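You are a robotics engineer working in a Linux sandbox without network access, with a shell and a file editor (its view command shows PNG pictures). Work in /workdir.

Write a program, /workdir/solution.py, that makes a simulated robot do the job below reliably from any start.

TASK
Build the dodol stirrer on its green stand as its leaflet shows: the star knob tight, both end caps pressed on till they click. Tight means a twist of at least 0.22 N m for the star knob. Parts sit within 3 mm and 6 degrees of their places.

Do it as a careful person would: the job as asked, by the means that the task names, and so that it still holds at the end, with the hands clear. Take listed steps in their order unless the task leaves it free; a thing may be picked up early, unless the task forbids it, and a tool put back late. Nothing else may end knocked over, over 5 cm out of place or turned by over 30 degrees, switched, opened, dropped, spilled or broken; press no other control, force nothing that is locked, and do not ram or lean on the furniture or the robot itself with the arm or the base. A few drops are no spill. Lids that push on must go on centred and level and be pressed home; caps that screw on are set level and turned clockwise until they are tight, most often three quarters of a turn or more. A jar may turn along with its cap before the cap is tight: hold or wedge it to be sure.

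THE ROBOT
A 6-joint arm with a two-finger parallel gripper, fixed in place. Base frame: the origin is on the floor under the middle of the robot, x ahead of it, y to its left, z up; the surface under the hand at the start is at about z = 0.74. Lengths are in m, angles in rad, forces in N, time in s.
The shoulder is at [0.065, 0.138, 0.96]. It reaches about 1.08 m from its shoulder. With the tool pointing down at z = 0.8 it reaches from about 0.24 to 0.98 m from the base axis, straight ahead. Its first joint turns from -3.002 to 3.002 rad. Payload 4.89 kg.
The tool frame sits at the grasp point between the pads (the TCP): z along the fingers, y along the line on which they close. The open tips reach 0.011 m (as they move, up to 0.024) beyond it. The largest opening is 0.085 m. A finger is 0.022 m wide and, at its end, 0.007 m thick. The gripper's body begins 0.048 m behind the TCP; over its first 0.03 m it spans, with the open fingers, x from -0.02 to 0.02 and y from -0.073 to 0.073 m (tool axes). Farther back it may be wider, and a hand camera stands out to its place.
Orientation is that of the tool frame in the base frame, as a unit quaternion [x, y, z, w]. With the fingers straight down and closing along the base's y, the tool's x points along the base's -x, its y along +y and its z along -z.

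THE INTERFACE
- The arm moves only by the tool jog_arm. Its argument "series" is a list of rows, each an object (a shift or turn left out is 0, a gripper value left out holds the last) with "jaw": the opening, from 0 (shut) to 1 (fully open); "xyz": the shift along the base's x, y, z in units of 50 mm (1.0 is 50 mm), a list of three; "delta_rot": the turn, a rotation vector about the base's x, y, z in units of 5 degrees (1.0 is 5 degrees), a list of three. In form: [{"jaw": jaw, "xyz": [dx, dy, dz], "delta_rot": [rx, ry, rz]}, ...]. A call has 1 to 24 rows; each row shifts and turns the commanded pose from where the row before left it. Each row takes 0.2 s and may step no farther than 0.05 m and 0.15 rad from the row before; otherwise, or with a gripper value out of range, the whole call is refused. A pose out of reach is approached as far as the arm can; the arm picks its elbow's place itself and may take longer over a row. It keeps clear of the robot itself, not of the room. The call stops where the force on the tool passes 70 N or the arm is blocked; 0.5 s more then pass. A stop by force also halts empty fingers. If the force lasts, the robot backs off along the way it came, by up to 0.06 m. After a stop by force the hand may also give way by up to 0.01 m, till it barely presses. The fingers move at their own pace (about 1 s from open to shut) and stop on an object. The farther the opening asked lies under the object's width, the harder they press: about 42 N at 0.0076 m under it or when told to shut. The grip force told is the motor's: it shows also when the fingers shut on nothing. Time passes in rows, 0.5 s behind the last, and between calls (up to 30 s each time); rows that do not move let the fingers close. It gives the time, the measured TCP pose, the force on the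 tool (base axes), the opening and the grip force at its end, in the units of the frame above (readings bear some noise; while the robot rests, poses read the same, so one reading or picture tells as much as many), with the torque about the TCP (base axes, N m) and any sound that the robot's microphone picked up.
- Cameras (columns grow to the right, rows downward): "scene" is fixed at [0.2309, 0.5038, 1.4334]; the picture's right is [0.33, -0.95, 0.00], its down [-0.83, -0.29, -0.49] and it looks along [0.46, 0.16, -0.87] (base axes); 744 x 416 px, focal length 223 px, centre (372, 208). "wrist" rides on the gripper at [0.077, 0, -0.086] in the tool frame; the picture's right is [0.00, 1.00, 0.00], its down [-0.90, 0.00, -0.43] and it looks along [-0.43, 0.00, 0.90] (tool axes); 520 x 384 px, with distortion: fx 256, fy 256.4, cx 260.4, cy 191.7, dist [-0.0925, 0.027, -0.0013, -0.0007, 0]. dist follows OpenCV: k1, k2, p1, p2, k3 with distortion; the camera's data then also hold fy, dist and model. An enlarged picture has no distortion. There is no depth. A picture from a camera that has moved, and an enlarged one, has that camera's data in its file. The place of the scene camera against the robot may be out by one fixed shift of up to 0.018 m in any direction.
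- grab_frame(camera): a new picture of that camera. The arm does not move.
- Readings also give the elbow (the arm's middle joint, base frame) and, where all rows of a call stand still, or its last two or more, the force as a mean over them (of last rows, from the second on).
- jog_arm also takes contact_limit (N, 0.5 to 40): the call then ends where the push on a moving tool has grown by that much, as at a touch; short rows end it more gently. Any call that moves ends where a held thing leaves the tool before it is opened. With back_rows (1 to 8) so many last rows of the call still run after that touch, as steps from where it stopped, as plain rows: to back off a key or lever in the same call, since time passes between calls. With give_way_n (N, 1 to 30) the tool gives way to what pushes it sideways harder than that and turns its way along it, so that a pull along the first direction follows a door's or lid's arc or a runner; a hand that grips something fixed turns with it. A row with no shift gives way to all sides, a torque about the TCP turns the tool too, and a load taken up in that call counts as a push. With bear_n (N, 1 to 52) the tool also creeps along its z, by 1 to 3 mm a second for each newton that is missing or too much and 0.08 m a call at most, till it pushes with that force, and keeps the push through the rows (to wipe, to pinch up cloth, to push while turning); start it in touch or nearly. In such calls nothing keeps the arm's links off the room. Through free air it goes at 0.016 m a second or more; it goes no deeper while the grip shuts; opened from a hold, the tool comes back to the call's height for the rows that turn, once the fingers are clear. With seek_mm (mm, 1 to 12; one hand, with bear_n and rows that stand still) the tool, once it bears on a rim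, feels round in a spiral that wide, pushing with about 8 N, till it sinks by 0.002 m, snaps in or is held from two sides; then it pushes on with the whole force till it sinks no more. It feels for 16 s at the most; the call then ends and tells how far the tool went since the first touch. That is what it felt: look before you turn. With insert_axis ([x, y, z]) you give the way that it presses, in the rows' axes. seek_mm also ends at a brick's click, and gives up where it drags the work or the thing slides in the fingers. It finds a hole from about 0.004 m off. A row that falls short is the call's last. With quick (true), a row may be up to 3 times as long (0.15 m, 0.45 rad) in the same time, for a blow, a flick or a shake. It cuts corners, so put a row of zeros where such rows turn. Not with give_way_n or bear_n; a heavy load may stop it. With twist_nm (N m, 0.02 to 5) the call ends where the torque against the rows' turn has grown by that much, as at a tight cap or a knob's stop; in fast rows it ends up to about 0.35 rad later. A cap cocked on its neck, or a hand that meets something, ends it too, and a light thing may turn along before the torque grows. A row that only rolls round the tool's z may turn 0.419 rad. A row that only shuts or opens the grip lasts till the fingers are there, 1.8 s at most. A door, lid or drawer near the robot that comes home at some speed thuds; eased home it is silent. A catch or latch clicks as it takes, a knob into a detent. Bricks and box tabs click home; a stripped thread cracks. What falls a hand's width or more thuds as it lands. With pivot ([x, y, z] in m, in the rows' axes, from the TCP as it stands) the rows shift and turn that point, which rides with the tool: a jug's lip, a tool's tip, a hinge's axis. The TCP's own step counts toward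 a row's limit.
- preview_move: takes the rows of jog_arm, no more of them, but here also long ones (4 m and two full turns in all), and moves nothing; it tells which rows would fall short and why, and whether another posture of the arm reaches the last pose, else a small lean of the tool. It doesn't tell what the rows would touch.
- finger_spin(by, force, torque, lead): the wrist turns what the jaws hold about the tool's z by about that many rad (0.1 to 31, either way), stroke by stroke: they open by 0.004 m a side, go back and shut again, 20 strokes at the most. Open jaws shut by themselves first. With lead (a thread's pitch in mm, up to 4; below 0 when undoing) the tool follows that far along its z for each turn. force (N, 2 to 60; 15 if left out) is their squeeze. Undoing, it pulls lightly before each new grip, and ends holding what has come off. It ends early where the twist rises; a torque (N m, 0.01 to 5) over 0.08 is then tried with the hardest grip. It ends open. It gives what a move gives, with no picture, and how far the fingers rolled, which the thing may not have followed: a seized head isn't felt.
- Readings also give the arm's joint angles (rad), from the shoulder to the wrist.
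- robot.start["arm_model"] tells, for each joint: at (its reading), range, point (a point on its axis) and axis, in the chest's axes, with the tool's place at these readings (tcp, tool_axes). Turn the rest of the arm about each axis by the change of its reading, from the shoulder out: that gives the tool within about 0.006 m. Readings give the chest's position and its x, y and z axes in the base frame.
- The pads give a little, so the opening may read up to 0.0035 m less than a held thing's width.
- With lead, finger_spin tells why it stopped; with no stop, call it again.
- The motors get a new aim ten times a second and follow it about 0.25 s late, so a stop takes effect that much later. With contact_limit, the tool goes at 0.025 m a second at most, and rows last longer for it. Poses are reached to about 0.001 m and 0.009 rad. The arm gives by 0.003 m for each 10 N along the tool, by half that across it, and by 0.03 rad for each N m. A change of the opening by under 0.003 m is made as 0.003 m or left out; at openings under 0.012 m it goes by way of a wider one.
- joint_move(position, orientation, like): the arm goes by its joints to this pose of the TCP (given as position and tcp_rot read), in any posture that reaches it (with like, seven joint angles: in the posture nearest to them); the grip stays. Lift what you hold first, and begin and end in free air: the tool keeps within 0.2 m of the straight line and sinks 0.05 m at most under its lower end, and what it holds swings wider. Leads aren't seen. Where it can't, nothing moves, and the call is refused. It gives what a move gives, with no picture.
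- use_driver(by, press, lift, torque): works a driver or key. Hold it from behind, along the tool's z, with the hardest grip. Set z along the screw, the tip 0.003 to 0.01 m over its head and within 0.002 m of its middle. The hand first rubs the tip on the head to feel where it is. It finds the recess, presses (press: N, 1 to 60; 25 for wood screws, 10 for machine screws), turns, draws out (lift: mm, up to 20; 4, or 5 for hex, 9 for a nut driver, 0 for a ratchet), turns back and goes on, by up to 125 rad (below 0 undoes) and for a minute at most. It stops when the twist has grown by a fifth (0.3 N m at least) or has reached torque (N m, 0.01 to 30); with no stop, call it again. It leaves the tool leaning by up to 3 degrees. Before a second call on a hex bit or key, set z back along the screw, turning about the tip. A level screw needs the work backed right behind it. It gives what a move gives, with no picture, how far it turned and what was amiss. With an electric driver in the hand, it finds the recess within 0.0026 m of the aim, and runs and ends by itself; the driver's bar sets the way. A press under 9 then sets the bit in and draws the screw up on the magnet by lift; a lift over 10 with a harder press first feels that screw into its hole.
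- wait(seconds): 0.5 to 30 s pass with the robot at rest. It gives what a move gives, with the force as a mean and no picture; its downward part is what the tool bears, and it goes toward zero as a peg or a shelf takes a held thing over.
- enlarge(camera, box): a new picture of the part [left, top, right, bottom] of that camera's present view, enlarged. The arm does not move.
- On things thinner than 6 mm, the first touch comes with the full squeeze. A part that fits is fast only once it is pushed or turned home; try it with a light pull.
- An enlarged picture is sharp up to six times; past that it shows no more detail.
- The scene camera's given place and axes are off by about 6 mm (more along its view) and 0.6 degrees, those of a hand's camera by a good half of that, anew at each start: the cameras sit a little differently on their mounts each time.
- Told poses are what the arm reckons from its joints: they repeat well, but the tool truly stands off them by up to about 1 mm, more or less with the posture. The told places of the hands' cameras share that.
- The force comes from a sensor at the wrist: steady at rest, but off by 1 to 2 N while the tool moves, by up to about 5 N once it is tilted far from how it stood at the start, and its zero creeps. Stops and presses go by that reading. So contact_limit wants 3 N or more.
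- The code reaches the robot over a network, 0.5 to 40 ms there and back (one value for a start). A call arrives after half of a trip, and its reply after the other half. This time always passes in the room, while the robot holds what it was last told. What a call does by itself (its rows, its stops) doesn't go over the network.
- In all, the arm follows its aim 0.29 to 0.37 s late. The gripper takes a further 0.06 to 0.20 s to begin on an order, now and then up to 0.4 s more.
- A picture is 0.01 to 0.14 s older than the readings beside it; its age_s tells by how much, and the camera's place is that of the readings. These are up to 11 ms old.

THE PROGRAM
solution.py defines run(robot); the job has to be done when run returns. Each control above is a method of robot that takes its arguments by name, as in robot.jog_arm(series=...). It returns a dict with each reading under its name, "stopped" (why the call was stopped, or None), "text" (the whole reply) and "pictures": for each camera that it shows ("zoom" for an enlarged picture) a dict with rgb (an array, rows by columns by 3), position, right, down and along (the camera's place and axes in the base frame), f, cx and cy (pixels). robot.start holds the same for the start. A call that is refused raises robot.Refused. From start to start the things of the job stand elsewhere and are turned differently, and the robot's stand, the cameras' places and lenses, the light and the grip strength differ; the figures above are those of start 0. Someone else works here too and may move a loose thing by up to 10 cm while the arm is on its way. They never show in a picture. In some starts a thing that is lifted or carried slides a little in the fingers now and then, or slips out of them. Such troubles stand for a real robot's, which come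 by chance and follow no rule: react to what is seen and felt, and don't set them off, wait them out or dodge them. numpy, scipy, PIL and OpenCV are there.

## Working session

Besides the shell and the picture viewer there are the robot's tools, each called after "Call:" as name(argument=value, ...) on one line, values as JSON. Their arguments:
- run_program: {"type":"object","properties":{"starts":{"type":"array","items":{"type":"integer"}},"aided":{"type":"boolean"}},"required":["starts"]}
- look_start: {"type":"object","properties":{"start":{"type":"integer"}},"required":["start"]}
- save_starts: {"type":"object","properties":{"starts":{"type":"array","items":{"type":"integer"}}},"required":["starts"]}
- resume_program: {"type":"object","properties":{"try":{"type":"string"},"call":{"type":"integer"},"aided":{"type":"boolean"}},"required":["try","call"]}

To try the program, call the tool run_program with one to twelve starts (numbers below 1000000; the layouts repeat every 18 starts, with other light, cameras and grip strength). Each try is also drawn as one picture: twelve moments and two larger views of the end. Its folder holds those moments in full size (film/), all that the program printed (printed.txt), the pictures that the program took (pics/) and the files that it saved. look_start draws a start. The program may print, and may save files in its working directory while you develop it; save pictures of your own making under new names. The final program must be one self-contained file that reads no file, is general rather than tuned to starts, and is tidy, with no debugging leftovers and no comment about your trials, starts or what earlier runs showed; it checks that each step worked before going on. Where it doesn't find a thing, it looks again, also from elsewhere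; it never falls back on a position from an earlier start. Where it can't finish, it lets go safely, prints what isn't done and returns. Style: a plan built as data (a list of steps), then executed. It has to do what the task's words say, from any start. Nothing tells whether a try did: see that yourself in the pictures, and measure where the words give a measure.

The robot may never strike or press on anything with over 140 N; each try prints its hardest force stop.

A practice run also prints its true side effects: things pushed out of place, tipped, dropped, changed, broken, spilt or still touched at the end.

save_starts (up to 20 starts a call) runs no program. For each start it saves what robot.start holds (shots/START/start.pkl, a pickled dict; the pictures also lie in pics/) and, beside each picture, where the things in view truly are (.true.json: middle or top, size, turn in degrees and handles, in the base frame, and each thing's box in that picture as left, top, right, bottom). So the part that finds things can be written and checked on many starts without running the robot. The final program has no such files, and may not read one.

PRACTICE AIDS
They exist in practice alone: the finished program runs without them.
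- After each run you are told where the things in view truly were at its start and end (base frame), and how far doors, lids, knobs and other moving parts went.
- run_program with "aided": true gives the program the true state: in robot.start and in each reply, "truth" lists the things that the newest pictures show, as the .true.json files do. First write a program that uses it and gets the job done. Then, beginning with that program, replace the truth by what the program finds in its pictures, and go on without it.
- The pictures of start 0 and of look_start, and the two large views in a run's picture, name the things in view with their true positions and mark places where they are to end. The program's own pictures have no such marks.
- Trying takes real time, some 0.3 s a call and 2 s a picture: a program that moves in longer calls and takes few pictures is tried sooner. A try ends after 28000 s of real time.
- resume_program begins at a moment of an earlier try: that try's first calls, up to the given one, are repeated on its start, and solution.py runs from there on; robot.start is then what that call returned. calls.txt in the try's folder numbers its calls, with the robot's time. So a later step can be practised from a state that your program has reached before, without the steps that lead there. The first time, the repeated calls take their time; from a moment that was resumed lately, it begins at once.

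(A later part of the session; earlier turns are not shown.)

```bash
cd /workdir/dev; cat p6_motion.py p8_survey.py
```

```text
from p5b_find import *  # DEV


# ---------------------------------------------------------------- moving and looking

class Trouble(Exception):
    """Something didn't go as planned."""


# A picture that shows nothing of what is looked for can also end a fit with one of Python's own errors.
TROUBLES = (Trouble, ArithmeticError, LookupError, TypeError, ValueError, RuntimeError, cv2.error)


class Driver:
    """The robot's controls in terms of poses."""
    STEP, TURN = 0.045, 0.13
    GIVE = np.array([0.15, 0.15, 0.3]) * MM     # for each newton along the tool's axes

    def __init__(self, robot):
        self.robot = robot
        self.arm = Arm(robot.start)
        self.reply = robot.start
        self.sounds = []
        self.cameras = {'wrist': Camera(), 'scene': Camera(0.3)}
        self.lenses = robot.start['pictures']
        self.scene = View(self.lenses['scene'], self.cameras['scene'])
        self.camera_in_hand = inv(self.tool) @ View(self.lenses['wrist'], None).told

    @property
    def tool(self):
        return pose(Rotation.from_quat(self.reply['tcp_rot']).as_matrix(), self.reply['position'])

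    @property
    def joints(self):
        return np.delete(self.reply['joint angles'], 2)

    @property
    def width(self):
        return self.reply['grip_width']

    @property
    def force(self):
        return np.array(self.reply.get('mean force', self.reply['wrist_force']))

    def ask(self, control, **arguments):
        try:
            return getattr(self.robot, control)(**arguments)
        except self.robot.Refused as refusal:
            raise Trouble(f'the robot refused a call ({refusal})')

    def call(self, control, **arguments):
        """Uses a control that moves the robot; gives the reason if it was stopped."""
        self.reply = self.ask(control, **arguments)
        self.sounds += re.findall(r'\w+', str(self.reply.get('heard', '')))
        if 'left the tool' in (self.reply['stopped'] or ''):
            raise Trouble('a part slipped in the fingers')
        if 'leant on' in self.reply['text']:
            self.arm.padding = min(self.arm.padding + 6 * MM, 18 * MM)
            self.reply = self.ask('jog_arm', series=[{'xyz': [0, 0, 0.2]}] * 3)
            raise Trouble('the arm touched something')
        return self.reply['stopped']

    def follow(self, poses, opening=None, **options):
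        """Goes through the poses, a row for each; gives the reason if it was stopped."""
        poses = [self.tool, *poses]
        rows = [{'xyz': ((B[:3, 3] - A[:3, 3]) / 0.05).tolist(), 'delta_rot': (rotvec(B @ inv(A)) / (5 * DEG)).tolist()}
                for A, B in zip(poses, poses[1:])]
        if opening is not None:
            rows[0]['jaw'] = float(np.clip(opening / FULL_OPENING, 0, 1))
        for k in range(0, len(rows), 24):
            stopped = self.call('jog_arm', series=rows[k:k + 24], **options)
            if stopped:
                return stopped
        return None

    def line(self, A, B, step=STEP):
        count = int(max(np.linalg.norm(B[:3, 3] - A[:3, 3]) / step, angle_between(A, B) / self.TURN * self.STEP / step)) + 1
        return [between(A, B, k / count) for k in range(1, count + 1)]

    def straight(self, T, step=STEP, **options):
        return self.follow(self.line(self.tool, T, step), **options)

    def set_jaws(self, opening):
        self.follow([self.tool], opening)

    def feel(self, by=np.zeros(3)):
        """Shifts the hand's aim a little and gives the force at rest there."""
        self.follow([moved(self.tool, by)] * 4)
        return self.force

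    def bear(self, poses, push):
        """Goes through the poses while pushing straight down."""
        return self.follow(poses, bear_n=push, insert_axis=[0, 0, -1])

    def relax(self, free):
        """Yields to the force on the tool till it reads as it did in free air."""
        push = self.force - free
        for _ in range(3):
            if np.linalg.norm(push) < 2:
                break
            axes = self.tool[:3, :3]
            push = self.feel(0.85 * axes @ (self.GIVE * (push @ axes))) - free

    def sweep(self, corners):
        """Joint angles along a path through the corners, no more than a row apart."""
        path = []
        for a, b in zip(corners, corners[1:]):
            fine = [self.arm.tool_pose(q) for q in np.linspace(a, b, 5)]
            rows = max(max(np.linalg.norm(B[:3, 3] - A[:3, 3]) / self.STEP, angle_between(A, B) / self.TURN)
                       for A, B in zip(fine, fine[1:]))
            path += list(np.linspace(a, b, int(4 * rows) + 2)[1:]) if rows > 1e-3 else []
        return path

    def route(self, goal, gap):
        """A path of joint angles that keeps the best margin; `gap` tells the margin at a set of angles.

        It may begin and end with a rise, and in between it may draw the arm in and swing it aside.
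        """
        start = self.joints
        raised = lambda q: [q] + [high for high in (self.arm.joints(moved(self.arm.tool_pose(q), rise * EZ), 0.0) for rise in (0.08, 0.17))
                                  if high is not None]
        drawn_in = lambda q, s: q + s * np.r_[0, np.array([-0.2, 1.75, 1.55, np.pi / 2]) - q[1:5], 0]
        ways = []
        for A, B in itertools.product(raised(start), raised(goal)):
            ways += [[start, A, drawn_in(A, a), drawn_in(B, b), B, goal] for a, b in itertools.product((0, 0.3, 1), repeat=2)]
            ways += [[start, A, *(drawn_in(q, 1) + turn * np.eye(6)[0] for q in (A, B)), B, goal] for turn in (0.3, 0.6)]
        ways.sort(key=lambda way: np.abs(np.diff(way, axis=0) * [1, 1, 1, 0.4, 0.4, 0.3]).max(1).sum())
        gap_at = functools.cache(lambda q: gap(np.array(q)))

        @functools.cache
        def least(a, b, ends):
            """The smallest margin on a leg; near the given ends, which may be tight themselves, less counts as enough."""
            path = self.sweep([np.array(a), np.array(b)])
            checks = path + [(p + q) / 2 for p, q in zip([np.array(a)] + path, path)]
            margin = 12
            for q in checks[::-1]:
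                there = gap_at(tuple(q))
                if there < min(gap_at(end) + slope * np.abs(q - end).max() for end, slope in ends) - 1:
                    margin = min(margin, there)
                if margin < 3:
                    break
            return margin

        for wanted in (11, 3):
            for way in ways:
                q = [tuple(corner) for corner in way]
                ends = [((q[0], 0),), *[((q[1], 100), (q[4], 100))] * 3, ((q[5], 0),)]
                if all(least(a, b, near) >= wanted for a, b, near in zip(q, q[1:], ends)):
                    return self.sweep(way)
        return None

    def travel(self, T, space, load=None, opening=None):
        """Goes to a pose in free air, if there is a way; `load` holds the points of a held thing in the tool frame."""
        def gap(q):
            tool = self.arm.tool_pose(q)
            gaps = [space.arm_gap(q), *(space.hand_gap(tool, o, 10) for o in openings)]
            return min(gaps if load is None else gaps + [space.gap(apply(tool, load), 10)])

        openings = {self.width} if opening is None else {self.width, opening}
        goal = self.arm.joints(T, 0.0)
        path = None if goal is None else self.route(goal, gap)
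        if path is None:
            return False
        poses = [self.arm.tool_pose(q) for q in path[:-1]] + [T]
        poses = [B for A, C in zip([self.tool] + poses, poses) for B in self.line(A, C, 1.08 * self.STEP)]
        stopped = self.follow(poses, opening)
        if stopped:
            raise Trouble(stopped)
        return True

    def eye(self, camera, tool=None):
        if camera == 'scene':
            return self.scene
        lens = self.lenses[camera]
        told = (self.tool if tool is None else tool) @ self.camera_in_hand
        return Eye(told, lens['f'], *lens['rgb'].shape[1::-1], (lens['cx'], lens['cy']), self.cameras[camera])

    def hand_in_view(self):
        """The gripper's faces in the frame of the hand's camera."""
        return apply(inv(self.camera_in_hand @ self.cameras['wrist'].mount), Hand.at(max(self.width, 0)).faces)

    def enlarge(self, camera, box):
        picture = self.ask('enlarge', camera=camera, box=[int(round(edge)) for edge in box])['pictures']['zoom']
        return self._view(camera, picture)

    def _view(self, camera, picture):
        view = View(picture, self.cameras[camera])
        if camera == 'wrist':
            view.tool = view.told @ inv(self.camera_in_hand)
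            self.reply = dict(self.reply, position=view.tool[:3, 3], tcp_rot=Rotation.from_matrix(view.tool[:3, :3]).as_quat())
            view.hidden = self.hand_in_view()
        else:
            view.hidden = apply(inv(view.camera), self.arm.faces(self.joints, max(self.width, 0)))
        return view

    def close_up(self, camera, points):
        """An enlarged picture that takes in the points, as far as the camera sees them."""
        eye = self.eye(camera)
        size = np.array([eye.width, eye.height])
        pixels = np.clip(eye.project(points), 0, size)
        low, high = pixels.min(0), pixels.max(0)
        span = size * np.clip(((high - low) / size).max(), 1 / 6, 1)
        corner = np.clip((low + high - span) / 2, 0, size - span)
        return self.enlarge(camera, np.r_[corner, corner + span])

    def panorama(self, camera, box, zoom):
        """One sharp picture of a large part of a camera's view, joined from enlarged ones."""
        eye = self.eye(camera)
        size = np.array([eye.width, eye.height])
        low, high, span = np.maximum(box[:2], 0), np.minimum(box[2:], size), size / zoom
        high = np.maximum(high, np.minimum(low + span, size))
        low = np.minimum(low, high - span)
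        counts = np.ceil((high - low - 5) / (span - 5) - 0.01).astype(int)
        corners = itertools.product(*(np.linspace(low[k], high[k] - span[k], counts[k]) for k in (0, 1)))
        tiles = [self.enlarge(camera, np.r_[corner, corner + span]) for corner in corners]
        return self._view(camera, joined(tiles))


def joined(tiles):
    """One picture from overlapping ones of the same camera, evened out in brightness."""
    f = np.mean([tile.f for tile in tiles])
    size = np.array([tiles[0].width, tiles[0].height])
    first = np.min([-tile.centre * f / tile.f for tile in tiles], 0)
    extent = tuple((np.max([(size - tile.centre) * f / tile.f for tile in tiles], 0) - first).astype(int))
    feather = cv2.distanceTransform(np.pad(np.ones(size[::-1] - 2, np.uint8), 1), cv2.DIST_L1, 3)
    total, weight = np.zeros((*extent[::-1], 3), np.float32), np.zeros(extent[::-1], np.float32)
    for tile in tiles:
        warp = np.c_[f / tile.f * np.eye(2), -first - tile.centre * f / tile.f]
        share, rgb = cv2.warpAffine(feather, warp, extent), cv2.warpAffine(tile.rgb, warp, extent).astype(np.float32)
        both = (share > 1) & (weight > 1)
        if both.sum() > 200:
            rgb *= np.median(total[both] / weight[both, None] / (rgb[both] + 0.5), axis=0)
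        total += share[..., None] * rgb
        weight += share
    columns = np.flatnonzero((weight > 0).mean(0) > 0.85)[2:-2]
    rows = np.flatnonzero((weight[:, columns] > 0).mean(1) > 0.98)
    rgb = (total / np.maximum(weight, 1e-6)[..., None])[rows[0]:rows[-1], columns[0]:columns[-1]]
    right, down, along, position = tiles[0].told[:3].T
    return {'rgb': np.clip(rgb, 0, 255).astype(np.uint8), 'f': f, 'cx': 0.5 - first[0] - columns[0], 'cy': 0.5 - first[1] - rows[0],
            'right': right, 'down': down, 'along': along, 'position': position}


def tool_facing(azimuth, pitch):
    """The tool's axes when its camera side faces away from an azimuth and its fingers are raised towards it."""
    y = bearing(azimuth + np.pi / 2)
    z = np.sin(pitch) * bearing(azimuth) - np.cos(pitch) * EZ
    return np.array([np.cross(y, z), y, z]).T


def viewpoint(target, distance, azimuth, pitch, above_axis=14 * DEG):
    """The tool pose from which the hand's camera has a target in the part of its picture that the fingers leave free."""
    R = tool_facing(azimuth, pitch)
    ray = R @ CAMERA[:3, :3] @ [0, -np.sin(above_axis), np.cos(above_axis)]
    return pose(R, target - distance * ray - R @ CAMERA[:3, 3])
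from p7_grips import *  # DEV


# ---------------------------------------------------------------- keeping track of the things

INVENTORY = [(BOARD, 1), (PAN, 1), (ARM, 1), (LARGE, 1), (SMALL, 1), (BUSH, 1), (YELLOW, 1), (BLUE, 1), (KNOB, 1),
             (PADDLE, 3), (CRANK, 1), (SHAFT, 1)]
# Points of the table to look at, in the stand's frame, each with the direction to look from; a round for each attempt.
SURVEY = [[((0.28, -0.24), 90), ((0.3, 0.08), 90), ((-0.03, 0.02), 90), ((-0.15, -0.25), 90)],
          [((0.4, 0.15), 30), ((0.42, -0.2), 0), ((0.1, -0.1), 180), ((-0.32, 0.05), 130), ((-0.25, -0.3), 180)]]
NEARBY = np.array([0.1, 0.1, 0.15, 0.006, 0.006, 0.002])
ON_SPOT = np.array([0.005] * 3 + [0.0005] * 3)
TURNING = np.array([1e-6, 1e-6, 0.03, 1e-6, 1e-6, 1e-6])


class Lookout:
    """Moves the hand's camera about and keeps the room's model true to what the cameras show."""

    def __init__(self, driver):
        self.driver = driver
        self.room = None
        self.ready = False

    def space(self, without=(), besides=()):
        return Space(self.room, [*self.room.but(*without), *besides], self.driver.arm, self.room.unseen_height)

    def find_stand(self):
        """Finds the stand in the scene camera's picture, swinging the arm out of the way if need be."""
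        driver, nothing = self.driver, Room(None, [])
        for swing_by in (0, 0.5, -1.0):
            if swing_by:
                high = driver.arm.tool_pose(driver.joints + swing_by * np.eye(6)[0])
                driver.straight(moved(high, max(TABLE_Z + 0.38 - high[2, 3], 0) * EZ))
            view = driver.enlarge('scene', [0, 0, driver.scene.width, driver.scene.height])
            for score, T in find(STAND, [view], nothing, table_grid(shift(z=TABLE_Z), (-1.05, 1.05), (-1.05, 1.05))):
                return spin(heading(T), (*T[:2, 3], TABLE_Z)), view
        raise Trouble('the stand is not to be seen')

    def in_sight(self, thing, tool=None):
        """The share of a thing's outline that the hand's camera shows from a tool pose."""
        eye = self.driver.eye('wrist', tool)
        wide = Eye(eye.told, 4 * eye.f, 9000, 9000, source=eye.source)
        points = apply(inv(eye.camera) @ thing.T, outline(thing.kind.shape, thing.T, wide, count=60)[1])
        faces = np.r_[self.driver.hand_in_view(), apply(inv(eye.camera), self.room.faces_round(thing))]
        return (eye.inside(eye.pixels(points)) & ~covered(points, faces)).sum() / max(len(points), 1)

    def view_from(self, point, distance, azimuth, slant=0, suits=lambda tool: True):
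        """Brings the camera to a pose near the one asked from which it sees a point; tells whether there is one."""
        space, arm = self.space(), self.driver.arm
        changes = itertools.product((1, 0.85, 1.2), (0, 12, 24, 36, -12), (0, 20, -20, 40, -40, 70, -70))
        for scale, pitch, turn in sorted(changes, key=lambda c: 100 * abs(1 - c[0]) + abs(c[1]) + 0.5 * abs(c[2])):
            T = viewpoint(point, scale * distance, heading(self.room.frame) + (azimuth + turn) * DEG, (slant + pitch) * DEG)
            q = arm.joints(T)
            if q is not None and min(space.arm_gap(q), space.hand_gap(T, self.driver.width, 15)) >= 12:
                if suits(T) and self.driver.travel(T, space):
                    return True
        return False

    def view_of(self, thing, sides=(90, 0, 180)):
        """Brings the camera to where it sees a thing well, from one of some sides; gives the side."""
        outwards = (np.arctan2(*(thing.middle - self.driver.arm.base)[1::-1]) - heading(self.room.frame)) / DEG
        for share, side in itertools.product((0.75, 0.5, 0), sides):
            if self.view_from(thing.middle, 0.32 + 0.5 * thing.kind.shape.radius, outwards + side, 0,
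                              lambda tool: self.in_sight(thing, tool) >= share):
                return side
        return None

    def sweep_table(self, stops):
        """Wide pictures of the table from both cameras."""
        driver, frame, views = self.driver, self.room.frame, []
        lens = driver.eye('wrist')
        for point, azimuth in stops:
            if self.view_from(apply(frame, (*point, 0)), 0.52, azimuth):
                views.append(driver.panorama('wrist', np.array([0, 0, lens.width, 0.65 * lens.height]), 2.9))
        pixels = driver.scene.project(apply(frame, list(itertools.product((-0.3, 0.6), (-0.42, 0.28), (0, 0.1)))))
        return views + [driver.panorama('scene', np.r_[pixels.min(0), pixels.max(0)], 3.0)]

    def first_look(self):
        """Finds the stand, the walls and all the parts, and learns how the cameras sit."""
        driver, cameras = self.driver, self.driver.cameras
        for camera in cameras.values():
            camera.mount = np.eye(4)
        rough, first_view = self.find_stand()
        stand = Thing(STAND, rough)
        room = self.room = Room(stand, [stand])
        views = self.sweep_table(SURVEY[0])
        for camera in cameras.values():
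            camera.table = table_tone([view for view in views if view.source is camera], room.frame)
        room.things.append(Thing(LEAFLET, find_leaflet(views, room.frame)))
        for azimuth in (180, 90, 0, -50):
            if self.view_from(apply(room.frame, 0.05 * EX), 0.38, azimuth):
                views.append(driver.close_up('wrist', apply(rough, STAND.shape.corners)))
        near = [view for view in views if view.source is cameras['wrist']]
        room.things = [stand]
        _, T = sighting(STAND, stand.middle, near, Room(None, []), 'upright', 0.04)
        stand.T = spin(heading(T), (*T[:2, 3], TABLE_Z))
        calibrate([stand], near, [cameras['wrist']], [6, 4, 3, 2, 1.5, 1, 0.7], room)
        cameras['scene'].mount = inv(first_view.told) @ stand.T @ inv(rough) @ first_view.told
        calibrate([stand], views, list(cameras.values()), [4, 3, 2, 1], room)
        room.things.append(Thing(LEAFLET, find_leaflet(views, room.frame)))
        room.side = table_edge(views, room.frame, (0.42, 0.75), (-0.42, 0.3))
        room.back = table_edge(views, room.frame @ spin(np.pi / 2), (0.22, 0.5), (-0.5, -0.28))
        self.search(views, INVENTORY[:3], [])
        marks = [thing for thing in room.things if thing.kind is STAND or thing.level]
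        calibrate(marks, views, list(cameras.values()), [3, 2, 1.5, 1, 0.7, 0.5], room)
        stand.views, self.ready = near, True
        self.take_stock(views)

    def missing(self):
        return [(kind, count - len(self.room.all(kind))) for kind, count in INVENTORY if len(self.room.all(kind)) < count]

    def search(self, views, wanted, refuted):
        room = self.room
        region = table_grid(room.frame, (-0.6, room.side + 0.02), (-0.47, room.back))
        for kind, count in wanted:
            for score, T in find(kind, views, room, region, count, [thing.T for thing in refuted if thing.kind is kind]):
                thing = Thing(kind, T, views)
                room.things.append(thing)
                self.settle(thing)
                note('found', kind.name, score, thing)  # LOG

    def doubtful(self):
        return [thing for thing in self.room.things if thing.loose and not thing.sure]

    def take_stock(self, views=()):
        """Makes sure of the loose things and finds the missing ones, from further viewpoints if need be."""
        room, known, refuted = self.room, list(self.room.things), []
        room.unseen_height = UNSEEN_HEIGHT
        views = list(views) or self.sweep_table(SURVEY[0])
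        for thing in room.things:
            thing.sure = thing.sure and thing.loose and self.still_there(thing, views)
        for stops in [[], [], *SURVEY[1:], [], []]:
            if self.missing() and stops:
                views += self.sweep_table(stops)
            self.search(views, self.missing(), [thing for thing in refuted if thing not in known])
            while self.doubtful():
                thing = min(self.doubtful(), key=lambda thing: np.linalg.norm(thing.middle - self.driver.tool[:3, 3]))
                if not self.confirm(thing, views):
                    room.things.remove(thing)
                    refuted.append(thing)
        for thing in sorted(refuted, key=lambda thing: -thing.score):
            alone = all(np.linalg.norm(other.middle - thing.middle) > 8 * MM for other in room.all(thing.kind))
            if thing.score > 0.42 and alone and thing.kind in dict(self.missing()):
                room.things.append(thing)
        room.unseen_height = 0.0
        snapshot(self, views)  # LOG

    def still_there(self, thing, views):
        T, support = refine(thing.kind, thing.T, views, [2, 1, 0.8], NEARBY, self.room.faces_round(thing))
        return support > 0.45 and apart(thing.kind, T, thing.T) < 3 * MM

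    def confirm(self, thing, views):
        """Takes a closer look at what seems to be a thing, from a second side if the first leaves doubt."""
        kind, room = thing.kind, self.room
        close, sides, thing.score = [], [90, 0, 180], 0.45
        while len(close) < 2 and (side := self.view_of(thing, sides)) is not None:
            sides.remove(side)
            close.append(self.glance(apply(thing.T, kind.shape.corners), 15 * MM))
            others = room.faces_round(thing)
            T, support = refine(kind, thing.T, close, [3, 2, 1.2, 0.8], FREE, others)
            if kind is PAN:
                T, support = refine(kind, self.by_handles(T, close[-1], others), close, [1.2, 0.8], FREE, others)
            score = credibility(kind, T, support, close, others)
            for which in ('resting', 'any') if kind is not PAN else ():
                if score < 0.65:
                    elsewhere = Room(room.stand, room.but(thing))
                    score, T = max((score, T), sighting(kind, thing.middle, close, elsewhere, which), key=lambda entry: entry[0])
            note('confirm', kind.name, score, support, view=close[-1], show=[(kind, T)])  # LOG
            thing.score = score - 0.08 * thing.mishaps
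            if score > 0.42:
                thing.views = close + [view for view in views if refine(kind, T, [view], [1.5, 0.8], ON_SPOT, others, 120)[1] > 0.4]
                thing.T = refine(kind, T, thing.views, [1.5, 1, 0.6], FREE, others)[0]
                self.settle(thing)
                self.tell_arms_apart(thing)
            thing.sure = thing.score > 0.65
            if thing.sure or score < 0.2:
                break
        thing.sure = thing.score > 0.55
        if close and thing.score > 0.42:
            self.tell_ends_apart(thing, close[-1])
            note('   now', thing, truth=thing)  # LOG
        views += close
        return thing.sure

    def tell_ends_apart(self, thing, view):
        """Looks at the ends of a cap and turns its frame over if need be: only its underside has a hole."""
        if thing.kind not in (YELLOW, BLUE):
            return
        T, others = thing.T, self.room.faces_round(thing)
        ends, right = [T, turned(T, np.pi * T[:3, 0], thing.middle)], 0.0
        along = (np.arctan2(T[1, 2], T[0, 2]) - heading(self.room.frame)) / DEG
        for azimuth in (None, along, along + 180):
            if abs(right) > 0.3:
                break
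            if azimuth is not None:
                if not self.view_from(thing.middle, 0.32, azimuth, 24):
                    continue
                view = self.glance(apply(T, thing.kind.shape.corners))
            facing = T[:3, 2] @ unit(view.camera[:3, 3] - thing.middle)
            hole = ends[int(facing > 0)]
            if abs(facing) > 0.35 and len(outline(CAP_HOLE.shape, hole, view, others)[0]) > 0.6 * len(outline(CAP_HOLE.shape, hole, view)[0]):
                support = refine(CAP_HOLE, hole, [view], [1, 0.6, 0.4], 2 * ON_SPOT, others)[1]
                note('hole', support, facing, view=view, show=[(CAP_HOLE, hole)])  # LOG
                right -= np.sign(facing) * (support - 0.45)
                thing.views = thing.views + [view]
        thing.T = refine(thing.kind, ends[int(right < 0)], thing.views, [1.5, 1, 0.6], FREE, others)[0]
        self.settle(thing)

    @staticmethod
    def by_handles(T, view, others):
        """The pan's pose, turned to where a view shows the most of its handles."""
        others = np.r_[others, apply(T, Shape(pan_bowl()).faces)]
        fits = [refine(HANDLES, T @ spin(turn), [view], [3, 1.5, 0.9], TURNING, others, 120) for turn in np.arange(-90, 90, 3) * DEG]
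        return max(fits, key=lambda fit: (fit[1] - 0.15) * len(outline(HANDLES.shape, fit[0], view, others, 1000)[0]))[0]

    def tell_arms_apart(self, thing):
        """Turns the shaft's frame to the one arm of the three that is in line with its square."""
        if thing.kind is SHAFT:
            view = self.glance(apply(thing.T, SQUARE.shape.corners))
            poses = [thing.T @ spin(k * 120 * DEG) for k in range(3)]
            fits = [refine(SQUARE, T, [view], [1.5, 0.8, 0.4, 0.25], np.array([0.02] * 3 + [0.002] * 3)) for T in poses]
            k = int(np.argmax([support for _, support in fits]))
            note('square', [support for _, support in fits], view=view, show=[(SQUARE, fits[k][0])])  # LOG
            thing.T = poses[k]

    def settle(self, thing):
        """Where a thing is about to lie flat on what is under it, or stands in a holder, makes its pose exactly that."""
        kind, room = thing.kind, self.room
        down = -thing.T[2, :3]
        turns = [spin(a)[:3, :3] for a in np.arange(0, 2 * np.pi, 2 * np.pi / (kind.fold or 360))]
        flat = max((turn @ -R[2] for R in rests(kind) for turn in turns), key=lambda way: way @ down)
        off = np.arccos(np.clip(flat @ down, -1, 1))
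        T = turned(thing.T, swing(thing.T[:3, :3] @ flat, -EZ), thing.middle)
        points = apply(T, kind.shape.corners)
        feet = points[points[:, 2] < points[:, 2].min() + 0.6 * MM]
        ground = Space(room, room.but(thing)).ground(feet + 0.08 * (feet.mean(0) - feet))
        level = min(TABLE_Z + np.array([0, 8, 10, 15]) * MM, key=lambda z: abs(z - np.median(ground)))
        even = np.abs(ground - level).max() < 0.7 * MM
        slack = max(2.5 * MM / kind.shape.radius, 2 * DEG) if even else 0.5 * MM / kind.shape.radius
        thing.level = kind is BOARD or off < slack and abs(feet[0, 2] - level) < (7 if even else 1.5) * MM
        T[2, 3] += (TABLE_Z if kind is BOARD else level) - points[:, 2].min()
        if kind is PADDLE and tilt(thing.T) < 30 * DEG:
            thing.level = False
            for holder in [holder for holder in room.holders() if apart(kind, thing.T, holder) < 10 * MM]:
                T, thing.level = nearest_twin(kind, holder, thing.T), True
        if thing.level:
            thing.T = refine(kind, T, thing.views[-3:] if thing.sure else thing.views, [2, 1, 0.6], ON_LEVEL, room.faces_round(thing))[0]

    def glance(self, points, margin=8 * MM):
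        return self.driver.close_up('wrist', (np.asarray(points)[:, None] + margin * sphere(8)).reshape(-1, 3))

    def observe(self, thing):
        """Takes a picture of a loose thing, from where the hand is if it shows there, and fits its pose anew."""
        kind, others = thing.kind, self.room.faces_round(thing)
        if self.in_sight(thing) < 0.45:
            self.view_of(thing)
        view = self.glance(apply(thing.T, kind.shape.corners))
        T, support = refine(kind, thing.T, [view], [4, 2.5, 1.5, 0.9, 0.6], NEARBY, others)
        score = credibility(kind, T, support, [view], others)
        note('observe', kind.name, support, score, apart(kind, T, thing.T) / MM, view=view, show=[(kind, T)])  # LOG
        if score < 0.36:
            thing.sure = False
            raise Trouble(f'the {kind.name} is not where it was seen')
        thing.views = (thing.views if apart(kind, T, thing.T) < 4 * MM else []) + [view]
        thing.T = refine(kind, T, thing.views, [1.2, 0.8, 0.5], FREE, others)[0]
        self.settle(thing)
        note('   now', thing, truth=thing)  # LOG
```

Call:
run_program(starts=[109,110,112,114,123,124])

```text
start 109: the program ran to its end; ended at 890 s after 880 calls; force stops 0; side effects: none; picture: runs/017_start109/film.png
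truly, at the start (base frame, m): stirrer pan middle [0.01, 0.856, 0.776], turned -121.0 degrees; paddle shaft middle [0.711, 0.447, 0.821], turned -137.0 degrees; stirrer paddle middle [0.573, 0.459, 0.754], turned 36.0 degrees; stirrer paddle middle [0.326, 0.538, 0.753], turned 78.0 degrees; stirrer paddle middle [0.668, 0.605, 0.752], turned 41.0 degrees; gear arm middle [0.165, 0.489, 0.786], turned 139.0 degrees; brass bush middle [0.535, 0.398, 0.759], turned 80.0 degrees; large gear middle [0.315, 0.327, 0.751], turned 64.0 degrees; small gear middle [0.456, 0.319, 0.777], turned -28.0 degrees; crank middle [0.475, 0.519, 0.764], turned -138.0 degrees; star knob middle [0.444, 0.198, 0.753], turned -8.0 degrees; yellow end cap middle [0.567, 0.188, 0.748], turned -145.0 degrees; blue end cap middle [0.673, 0.279, 0.748], turned -9.0 degrees
truly, at the end (base frame, m): stirrer pan middle [0.35, 0.682, 0.786], turned 136.0 degrees; paddle shaft middle [0.36, 0.671, 0.828], turned -46.0 degrees; stirrer paddle middle [0.363, 0.728, 0.789], turned -106.0 degrees; stirrer paddle middle [0.303, 0.671, 0.789], turned -166.0 degrees; gear arm middle [0.406, 0.626, 0.891], turned -45.0 degrees; brass bush middle [0.535, 0.398, 0.759], turned 80.0 degrees; large gear middle [0.315, 0.327, 0.751], turned 64.0 degrees; small gear middle [0.456, 0.319, 0.777], turned -28.0 degrees; crank middle [0.475, 0.519, 0.764], turned -138.0 degrees; star knob middle [0.45, 0.582, 0.88], turned -12.0 degrees; yellow end cap middle [0.567, 0.188, 0.748], turned -145.0 degrees; blue end cap middle [0.673, 0.279, 0.748], turned -9.0 degrees
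Stopped: the star knob is not to be found.
Not done: star knob, brass bush, large gear, small gear, crank, yellow end cap, blue end cap
sim 889 s, real 1164 s, cpu 196 s, 516 MB, troubles 8

start 110: the program ran to its end; ended at 965 s after 571 calls; force stops 0; side effects: none; picture: runs/017_start110/film.png
truly, at the start (base frame, m): stirrer pan middle [0.074, 0.783, 0.776], turned -173.0 degrees; paddle shaft middle [0.692, 0.309, 0.821], turned 136.0 degrees; stirrer paddle middle [0.456, 0.511, 0.756], turned -131.0 degrees; stirrer paddle middle [0.429, 0.744, 0.761], turned 177.0 degrees; stirrer paddle middle [0.349, 0.628, 0.756], turned -60.0 degrees; gear arm middle [0.222, 0.499, 0.786], turned -1.0 degrees; brass bush middle [0.371, 0.397, 0.751], turned 15.0 degrees; large gear middle [0.371, 0.117, 0.751], turned -77.0 degrees; small gear middle [0.589, 0.429, 0.777], turned -45.0 degrees; crank middle [0.537, 0.585, 0.774], turned -82.0 degrees; star knob middle [0.487, 0.655, 0.763], turned -67.0 degrees; yellow end cap middle [0.346, 0.272, 0.748], turned 123.0 degrees; blue end cap middle [0.42, 0.646, 0.758], turned -38.0 degrees
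truly, at the end (base frame, m): stirrer pan middle [0.386, 0.647, 0.786], turned -45.0 degrees; paddle shaft middle [0.396, 0.637, 0.828], turned -46.0 degrees; stirrer paddle middle [0.34, 0.635, 0.789], turned -165.0 degrees; stirrer paddle middle [0.399, 0.693, 0.789], turned -106.0 degrees; gear arm middle [0.441, 0.59, 0.891], turned -45.0 degrees; large gear middle [0.386, 0.648, 0.881], turned 44.0 degrees; small gear middle [0.428, 0.603, 0.899], turned -121.0 degrees; crank middle [0.415, 0.58, 0.938], turned -121.0 degrees; star knob middle [0.486, 0.547, 0.872], turned -139.0 degrees; yellow end cap middle [0.386, 0.647, 0.9], turned 147.0 degrees; blue end cap middle [0.428, 0.603, 0.936], turned -60.0 degrees; stirrer leaflet middle [0.54, 0.823, 0.873], turned -45.0 degrees
The stirrer is built.
sim 965 s, real 1204 s, cpu 72 s, 313 MB, troubles 0

start 112: the program ran to its end; ended at 804 s after 446 calls; force stops 0; side effects: none; picture: runs/017_start112/film.png
truly, at the start (base frame, m): stirrer pan middle [0.24, 0.769, 0.776], turned -147.0 degrees; paddle shaft middle [0.859, 0.433, 0.821], turned 65.0 degrees; stirrer paddle middle [0.589, 0.637, 0.756], turned 53.0 degrees; stirrer paddle middle [0.462, 0.567, 0.765], turned -165.0 degrees; stirrer paddle middle [0.725, 0.548, 0.782], turned -45.0 degrees; gear arm middle [0.306, 0.439, 0.786], turned 143.0 degrees; brass bush middle [0.449, 0.417, 0.751], turned 163.0 degrees; large gear middle [0.41, 0.23, 0.751], turned -117.0 degrees; small gear middle [0.678, 0.308, 0.777], turned -2.0 degrees; crank middle [0.71, 0.189, 0.768], turned -78.0 degrees; star knob middle [0.615, 0.519, 0.753], turned -139.0 degrees; yellow end cap middle [0.811, 0.27, 0.748], turned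 -59.0 degrees; blue end cap middle [0.552, 0.359, 0.756], turned 80.0 degrees
truly, at the end (base frame, m): stirrer pan middle [0.456, 0.647, 0.786], turned 136.0 degrees; paddle shaft middle [0.467, 0.636, 0.828], turned -46.0 degrees; stirrer paddle middle [0.47, 0.693, 0.789], turned -106.0 degrees; stirrer paddle middle [0.411, 0.635, 0.789], turned 14.0 degrees; gear arm middle [0.512, 0.591, 0.891], turned -45.0 degrees; large gear middle [0.457, 0.646, 0.881], turned 44.0 degrees; small gear middle [0.499, 0.604, 0.899], turned 60.0 degrees; crank middle [0.486, 0.581, 0.938], turned -120.0 degrees; star knob middle [0.556, 0.547, 0.872], turned -148.0 degrees; yellow end cap middle [0.457, 0.647, 0.9], turned 27.0 degrees; blue end cap middle [0.499, 0.604, 0.936], turned 106.0 degrees; stirrer leaflet middle [0.611, 0.823, 0.873], turned -45.0 degrees
The stirrer is built.
sim 804 s, real 1031 s, cpu 61 s, 301 MB, troubles 0

start 114: the program ran to its end; ended at 1352 s after 776 calls; force stops 0; side effects: none; picture: runs/017_start114/film.png
truly, at the start (base frame, m): stirrer pan middle [0.465, 0.438, 0.776], turned 121.0 degrees; paddle shaft middle [0.808, -0.225, 0.821], turned -81.0 degrees; stirrer paddle middle [0.782, 0.194, 0.758], turned 93.0 degrees; stirrer paddle middle [0.545, -0.318, 0.754], turned -106.0 degrees; stirrer paddle middle [0.592, 0.0, 0.753], turned -87.0 degrees; gear arm middle [0.433, -0.244, 0.786], turned -86.0 degrees; brass bush middle [0.528, -0.191, 0.759], turned -39.0 degrees; large gear middle [0.421, 0.145, 0.751], turned -147.0 degrees; small gear middle [0.651, -0.108, 0.777], turned -65.0 degrees; crank middle [0.596, -0.316, 0.772], turned 106.0 degrees; star knob middle [0.63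, 0.126, 0.763], turned 89.0 degrees; yellow end cap middle [0.562, -0.401, 0.748], turned 128.0 degrees; blue end cap middle [0.738, -0.393, 0.748], turned 55.0 degrees
truly, at the end (base frame, m): stirrer pan middle [0.681, 0.136, 0.786], turned 90.0 degrees; paddle shaft middle [0.682, 0.121, 0.828], turned -90.0 degrees; stirrer paddle middle [0.681, 0.088, 0.789], turned 90.0 degrees; stirrer paddle middle [0.722, 0.16, 0.789], turned -150.0 degrees; stirrer paddle middle [0.64, 0.159, 0.79], turned 150.0 degrees; gear arm middle [0.682, 0.056, 0.891], turned -91.0 degrees; large gear middle [0.682, 0.136, 0.881], turned -90.0 degrees; small gear middle [0.682, 0.074, 0.899], turned 16.0 degrees; crank middle [0.656, 0.067, 0.938], turned -164.0 degrees; star knob middle [0.68, -0.007, 0.872], turned 47.0 degrees; yellow end cap middle [0.683, 0.135, 0.901], turned -129.0 degrees; blue end cap middle [0.682, 0.074, 0.936], turned 115.0 degrees; stirrer leaflet middle [0.909, 0.182, 0.873], turned -90.0 degrees
The stirrer is built.
sim 1351 s, real 2409 s, cpu 72 s, 309 MB, troubles 0

start 123: the program ran to its end; ended at 549 s after 420 calls; force stops 0; side effects: none; picture: runs/017_start123/film.png
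truly, at the start (base frame, m): stirrer pan middle [0.18, 0.755, 0.776], turned -93.0 degrees; paddle shaft middle [0.91, 0.441, 0.821], turned -106.0 degrees; stirrer paddle middle [0.505, 0.304, 0.746], turned 164.0 degrees; stirrer paddle middle [0.533, 0.631, 0.756], turned -147.0 degrees; stirrer paddle middle [0.922, 0.595, 0.754], turned -14.0 degrees; gear arm middle [0.3, 0.467, 0.786], turned 110.0 degrees; brass bush middle [0.713, 0.268, 0.751], turned -130.0 degrees; large gear middle [0.647, 0.187, 0.751], turned -164.0 degrees; small gear middle [0.501, 0.424, 0.769], turned -99.0 degrees; crank middle [0.703, 0.416, 0.772], turned -66.0 degrees; star knob middle [0.584, 0.395, 0.753], turned 101.0 degrees; yellow end cap middle [0.707, 0.642, 0.748], turned 114.0 degrees; blue end cap middle [0.448, 0.53, 0.748], turned -84.0 degrees
truly, at the end (base frame, m): stirrer pan middle [0.528, 0.647, 0.786], turned -47.0 degrees; paddle shaft middle [0.538, 0.636, 0.828], turned -45.0 degrees; stirrer paddle middle [0.505, 0.304, 0.746], turned 164.0 degrees; stirrer paddle middle [0.814, 0.557, 0.782], turned 135.0 degrees; stirrer paddle middle [0.922, 0.595, 0.754], turned -14.0 degrees; gear arm middle [0.3, 0.467, 0.786], turned 110.0 degrees; brass bush middle [0.713, 0.268, 0.751], turned -130.0 degrees; large gear middle [0.647, 0.187, 0.751], turned -164.0 degrees; small gear middle [0.501, 0.424, 0.769], turned -99.0 degrees; crank middle [0.703, 0.415, 0.772], turned -66.0 degrees; star knob middle [0.584, 0.395, 0.753], turned 101.0 degrees; yellow end cap middle [0.707, 0.642, 0.748], turned 114.0 degrees; blue end cap middle [0.409, 0.469, 0.748], turned -82.0 degrees
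Stopped: no way to take the paddle.
Not done: paddle, paddle, paddle, gear arm, star knob, brass bush, large gear, small gear, crank, yellow end cap, blue end cap
sim 548 s, real 856 s, cpu 319 s, 504 MB, troubles 8

start 124: the program ran to its end; ended at 1054 s after 705 calls; force stops 0; side effects: none; picture: runs/017_start124/film.png
truly, at the start (base frame, m): stirrer pan middle [0.221, 0.861, 0.776], turned 37.0 degrees; paddle shaft middle [0.792, 0.488, 0.821], turned -45.0 degrees; stirrer paddle middle [0.819, 0.637, 0.746], turned -165.0 degrees; stirrer paddle middle [0.491, 0.709, 0.756], turned 170.0 degrees; stirrer paddle middle [0.649, 0.678, 0.754], turned 43.0 degrees; gear arm middle [0.317, 0.515, 0.786], turned -94.0 degrees; brass bush middle [0.591, 0.327, 0.759], turned -147.0 degrees; large gear middle [0.519, 0.403, 0.759], turned 38.0 degrees; small gear middle [0.689, 0.209, 0.769], turned -48.0 degrees; crank middle [0.502, 0.57, 0.774], turned 64.0 degrees; star knob middle [0.433, 0.613, 0.763], turned 77.0 degrees; yellow end cap middle [0.559, 0.666, 0.758], turned -13.0 degrees; blue end cap middle [0.769, 0.313, 0.748], turned 70.0 degrees
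truly, at the end (base frame, m): stirrer pan middle [0.457, 0.718, 0.786], turned -43.0 degrees; paddle shaft middle [0.467, 0.707, 0.828], turned -45.0 degrees; stirrer paddle middle [0.411, 0.706, 0.789], turned -165.0 degrees; stirrer paddle middle [0.469, 0.763, 0.789], turned -105.0 degrees; gear arm middle [0.512, 0.662, 0.891], turned -45.0 degrees; large gear middle [0.457, 0.718, 0.881], turned 135.0 degrees; small gear middle [0.499, 0.675, 0.899], turned 61.0 degrees; crank middle [0.487, 0.652, 0.938], turned -119.0 degrees; star knob middle [0.556, 0.617, 0.872], turned 35.0 degrees; yellow end cap middle [0.457, 0.718, 0.901], turned 90.0 degrees; blue end cap middle [0.499, 0.675, 0.936], turned 160.0 degrees; stirrer leaflet middle [0.611, 0.894, 0.873], turned -45.0 degrees
The stirrer is built.
sim 1053 s, real 1469 s, cpu 87 s, 402 MB, troubles 3
```

```bash
cd /workdir/dev; cat lg.sh; echo; grep -n "TROUBLE\|inspect" ../runs/017_start*/log.txt | cut -c1-220; echo; grep -c "leant" ../runs/017_start*/replies.txt
```

```text
#!/bin/bash
# lg.sh RUN FROM TO [pattern] : log lines between two sim times
awk -v a=$2 -v b=$3 '$1>=a && $1<=b' /workdir/runs/$1*/log.txt | grep -E "${4:-.}" | sed -E 's/stopped in row [0-9]*: //; s/; the commanded pose.*got//; s/ M \[[^]]*\]//; s/-0\.0 /0 /g; s/ 0\.0 / 0 /g; s/  +/ /g' | cut -c1-170

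../runs/017_start109/log.txt:210: 428 TROUBLE star knob Trouble('the star knob is not where it was seen') 
../runs/017_start109/log.txt:229: 476 TROUBLE star knob Trouble('a part slipped in the fingers') 
../runs/017_start109/log.txt:241: 561 TROUBLE star knob Trouble('the star knob is not to be found') 
../runs/017_start109/log.txt:246: 617 TROUBLE star knob Trouble('the star knob is not to be found') 
../runs/017_start109/log.txt:251: 681 TROUBLE star knob Trouble('the star knob is not to be found') 
../runs/017_start109/log.txt:259: 750 TROUBLE star knob Trouble('the star knob is not to be found') 
../runs/017_start109/log.txt:264: 803 TROUBLE star knob Trouble('the star knob is not to be found') 
../runs/017_start109/log.txt:272: 873 TROUBLE star knob Trouble('the star knob is not to be found') 
../runs/017_start110/log.txt:375: 965 inspect pan 0.81
../runs/017_start110/log.txt:376: 965 inspect paddle 0.67
../runs/017_start110/log.txt:377: 965 inspect paddle 0.7
../runs/017_start110/log.txt:378: 965 inspect gear arm 0.81
../runs/017_start110/log.txt:379: 965 inspect star knob 0.85
../runs/017_start110/log.txt:380: 965 inspect large gear 0.66
../runs/017_start110/log.txt:381: 965 inspect small gear 0.67
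../runs/017_start110/log.txt:382: 965 inspect crank 0.85
../runs/017_start110/log.txt:383: 965 inspect yellow end cap 0.78
../runs/017_start110/log.txt:384: 965 inspect blue end cap 0.92
../runs/017_start112/log.txt:294: 804 inspect pan 0.83
../runs/017_start112/log.txt:295: 804 inspect paddle 0.75
../runs/017_start112/log.txt:296: 804 inspect paddle 0.82
../runs/017_start112/log.txt:297: 804 inspect gear arm 0.79
../runs/017_start112/log.txt:298: 804 inspect star knob 0.87
../runs/017_start112/log.txt:299: 804 inspect large gear 0.64
../runs/017_start112/log.txt:300: 804 inspect small gear 0.73
../runs/017_start112/log.txt:301: 804 inspect crank 0.87
../runs/017_start112/log.txt:302: 804 inspect yellow end cap 0.74
../runs/017_start112/log.txt:303: 804 inspect blue end cap 0.95
../runs/017_start114/log.txt:469:1351 inspect pan 0.77
../runs/017_start114/log.txt:470:1351 inspect paddle 0.72
../runs/017_start114/log.txt:471:1351 inspect paddle 0.7
../runs/017_start114/log.txt:472:1351 inspect gear arm 0.74
../runs/017_start114/log.txt:473:1351 inspect star knob 0.85
../runs/017_start114/log.txt:474:1351 inspect large gear 0.68
../runs/017_start114/log.txt:475:1351 inspect small gear 0.71
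../runs/017_start114/log.txt:476:1351 inspect crank 0.8
../runs/017_start114/log.txt:477:1351 inspect yellow end cap 0.8
../runs/017_start114/log.txt:478:1351 inspect blue end cap 0.93
../runs/017_start123/log.txt:100: 199 TROUBLE paddle Trouble('no way to take the paddle') 
../runs/017_start123/log.txt:103: 241 TROUBLE paddle Trouble('no way to take the paddle') 
../runs/017_start123/log.txt:108: 290 TROUBLE paddle Trouble('no way to take the paddle') 
../runs/017_start123/log.txt:112: 338 TROUBLE paddle Trouble('no way to take the paddle') 
../runs/017_start123/log.txt:116: 384 TROUBLE paddle Trouble('no way to take the paddle') 
../runs/017_start123/log.txt:119: 427 TROUBLE paddle Trouble('no way to take the paddle') 
../runs/017_start123/log.txt:122: 470 TROUBLE paddle Trouble('no way to take the paddle') 
../runs/017_start123/log.txt:125: 514 TROUBLE paddle Trouble('no way to take the paddle') 
../runs/017_start124/log.txt:154: 312 TROUBLE paddle Trouble('a part slipped in the fingers') 
../runs/017_start124/log.txt:214: 439 TROUBLE paddle Trouble('a part slipped in the fingers') 
../runs/017_start124/log.txt:228: 476 TROUBLE paddle Trouble('a part slipped in the fingers') 
../runs/017_start124/log.txt:410:1053 inspect pan 0.76
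../runs/017_start124/log.txt:411:1053 inspect paddle 0.72
../runs/017_start124/log.txt:412:1053 inspect paddle 0.82
../runs/017_start124/log.txt:413:1053 inspect gear arm 0.86
../runs/017_start124/log.txt:414:1053 inspect star knob 0.78
../runs/017_start124/log.txt:415:1053 inspect large gear 0.64
../runs/017_start124/log.txt:416:1053 inspect small gear 0.7
../runs/017_start124/log.txt:417:1053 inspect crank 0.82
../runs/017_start124/log.txt:418:1053 inspect yellow end cap 0.83
../runs/017_start124/log.txt:419:1053 inspect blue end cap 0.88

../runs/017_start109/replies.txt:0
../runs/017_start110/replies.txt:0
../runs/017_start112/replies.txt:0
../runs/017_start114/replies.txt:0
../runs/017_start123/replies.txt:0
../runs/017_start124/replies.txt:0
```

```bash
cd /workdir/dev; grep -n "star knob" ../runs/017_start109/log.txt | cut -c1-200 | head -60
```

```text
9:  25 found star knob 0.71 <409.7 -276.8 0.0 h67.4 t0.0> level
40:  78 confirm star knob 0.6 0.8 #15
41:  82 confirm star knob 0.68 0.78 #16
206: 423 pick star knob 0.17 w 39.0 slant 0.0 to <142.0 -0.0 118.6 h0.0 t0.0> True
207: 427 observe star knob 0.83 0.7 1.2 #109
209: 428 observe star knob 0.17 -0.095 3.2 #110
210: 428 TROUBLE star knob Trouble('the star knob is not where it was seen') 
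211: 446 confirm star knob 0.018 0.044 #111
212: 446 found star knob 0.7 <349.3 -353.1 0.0 h69.7 t0.0> level
213: 449 confirm star knob 0.65 0.8 #112
214: 452 confirm star knob 0.64 0.78 #113
217: 452 pick star knob 0.61 w 39.0 slant 0.0 to <142.0 -0.0 118.6 h0.0 t0.0> True
218: 454 observe star knob 0.81 0.65 0.52 #115
220: 455 observe star knob 0.84 0.6 0.6 #116
224: 461 hold star knob 0.89 (0.0 0.6 -0.0 | -0.1 -0.1 0.0) or 0.92 (0.3 0.6 -0.6 | -0.2 0.2 0.2) 33.7  #117
225: 465 hold star knob 0.9 (0.1 0.1 -0.0 | -0.0 -0.1 0.0) or 0.9 (0.3 0.1 -0.3 | -0.0 -0.3 0.1) 33.7  #118
227: 467 hold star knob 0.86 (0.0 0.0 -0.0 | 0.0 -0.1 -0.0) or 0.86 (0.2 0.0 -0.2 | -0.0 -0.3 -0.0) 33.7  #120
229: 476 TROUBLE star knob Trouble('a part slipped in the fingers') 
230: 498 confirm star knob -0.13 0.064 #121
231: 498 found star knob 0.28 <-12.3 99.8 6.2 h67.3 t26.3>
232: 502 confirm star knob 0.33 0.29 #122
233: 504 confirm star knob 0.21 0.36 #123
234: 526 found star knob 0.34 <37.9 98.7 23.8 h98.8 t68.8>
235: 535 confirm star knob 0.42 0.58 #124
236: 537 confirm star knob 0.28 0.46 #125
237: 537 found star knob 0.27 <14.1 103.9 22.2 h107.5 t70.0>
238: 552 confirm star knob 0.3 0.67 #126
239: 561 confirm star knob 0.29 0.55 #127
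240: 561 stock 128 missing [star knob] mount [-0.088 -0.19 -0.12] [3.0 -0.69 -4.5] walls 577.5 350.5
241: 561 TROUBLE star knob Trouble('the star knob is not to be found') 
242: 583 found star knob 0.29 <1.6 75.6 15.1 h56.5 t76.8>
243: 591 confirm star knob 0.35 0.37 #129
244: 594 confirm star knob 0.2 0.61 #130
245: 617 stock 131 missing [star knob] mount [-0.088 -0.19 -0.12] [3.0 -0.69 -4.5] walls 577.5 350.5
246: 617 TROUBLE star knob Trouble('the star knob is not to be found') 
247: 646 found star knob 0.32 <0.2 75.2 16.4 h61.9 t76.5>
248: 653 confirm star knob 0.25 0.54 #132
249: 656 confirm star knob 0.12 0.45 #133
250: 681 stock 134 missing [star knob] mount [-0.088 -0.19 -0.12] [3.0 -0.69 -4.5] walls 577.5 350.5
251: 681 TROUBLE star knob Trouble('the star knob is not to be found') 
252: 733 found star knob 0.31 <4.9 75.9 14.0 h57.9 t75.3>
253: 740 confirm star knob 0.29 0.5 #135
254: 742 confirm star knob 0.24 0.51 #136
255: 742 found star knob 0.32 <37.4 98.2 23.3 h78.1 t72.5>
256: 748 confirm star knob 0.25 0.43 #137
257: 750 confirm star knob 0.22 0.39 #138
258: 750 stock 139 missing [star knob] mount [-0.088 -0.19 -0.12] [3.0 -0.69 -4.5] walls 577.5 350.5
259: 750 TROUBLE star knob Trouble('the star knob is not to be found') 
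260: 769 found star knob 0.29 <1.9 75.9 15.1 h70.5 t76.6>
261: 776 confirm star knob 0.33 0.55 #140
262: 779 confirm star knob 0.16 0.5 #141
263: 803 stock 142 missing [star knob] mount [-0.088 -0.19 -0.12] [3.0 -0.69 -4.5] walls 577.5 350.5
264: 803 TROUBLE star knob Trouble('the star knob is not to be found') 
265: 831 found star knob 0.29 <-0.2 75.6 14.5 h58.4 t76.1>
266: 839 confirm star knob 0.26 0.38 #143
267: 842 confirm star knob 0.19 0.57 #144
268: 842 found star knob 0.31 <72.4 -490.3 25.1 h83.0 t102.9>
269: 850 confirm star knob 0.3 0.29 #145
270: 851 confirm star knob 0.34 0.29 #146
271: 873 stock 147 missing [star knob] mount [-0.088 -0.19 -0.12] [3.0 -0.69 -4.5] walls 577.5 350.5
```

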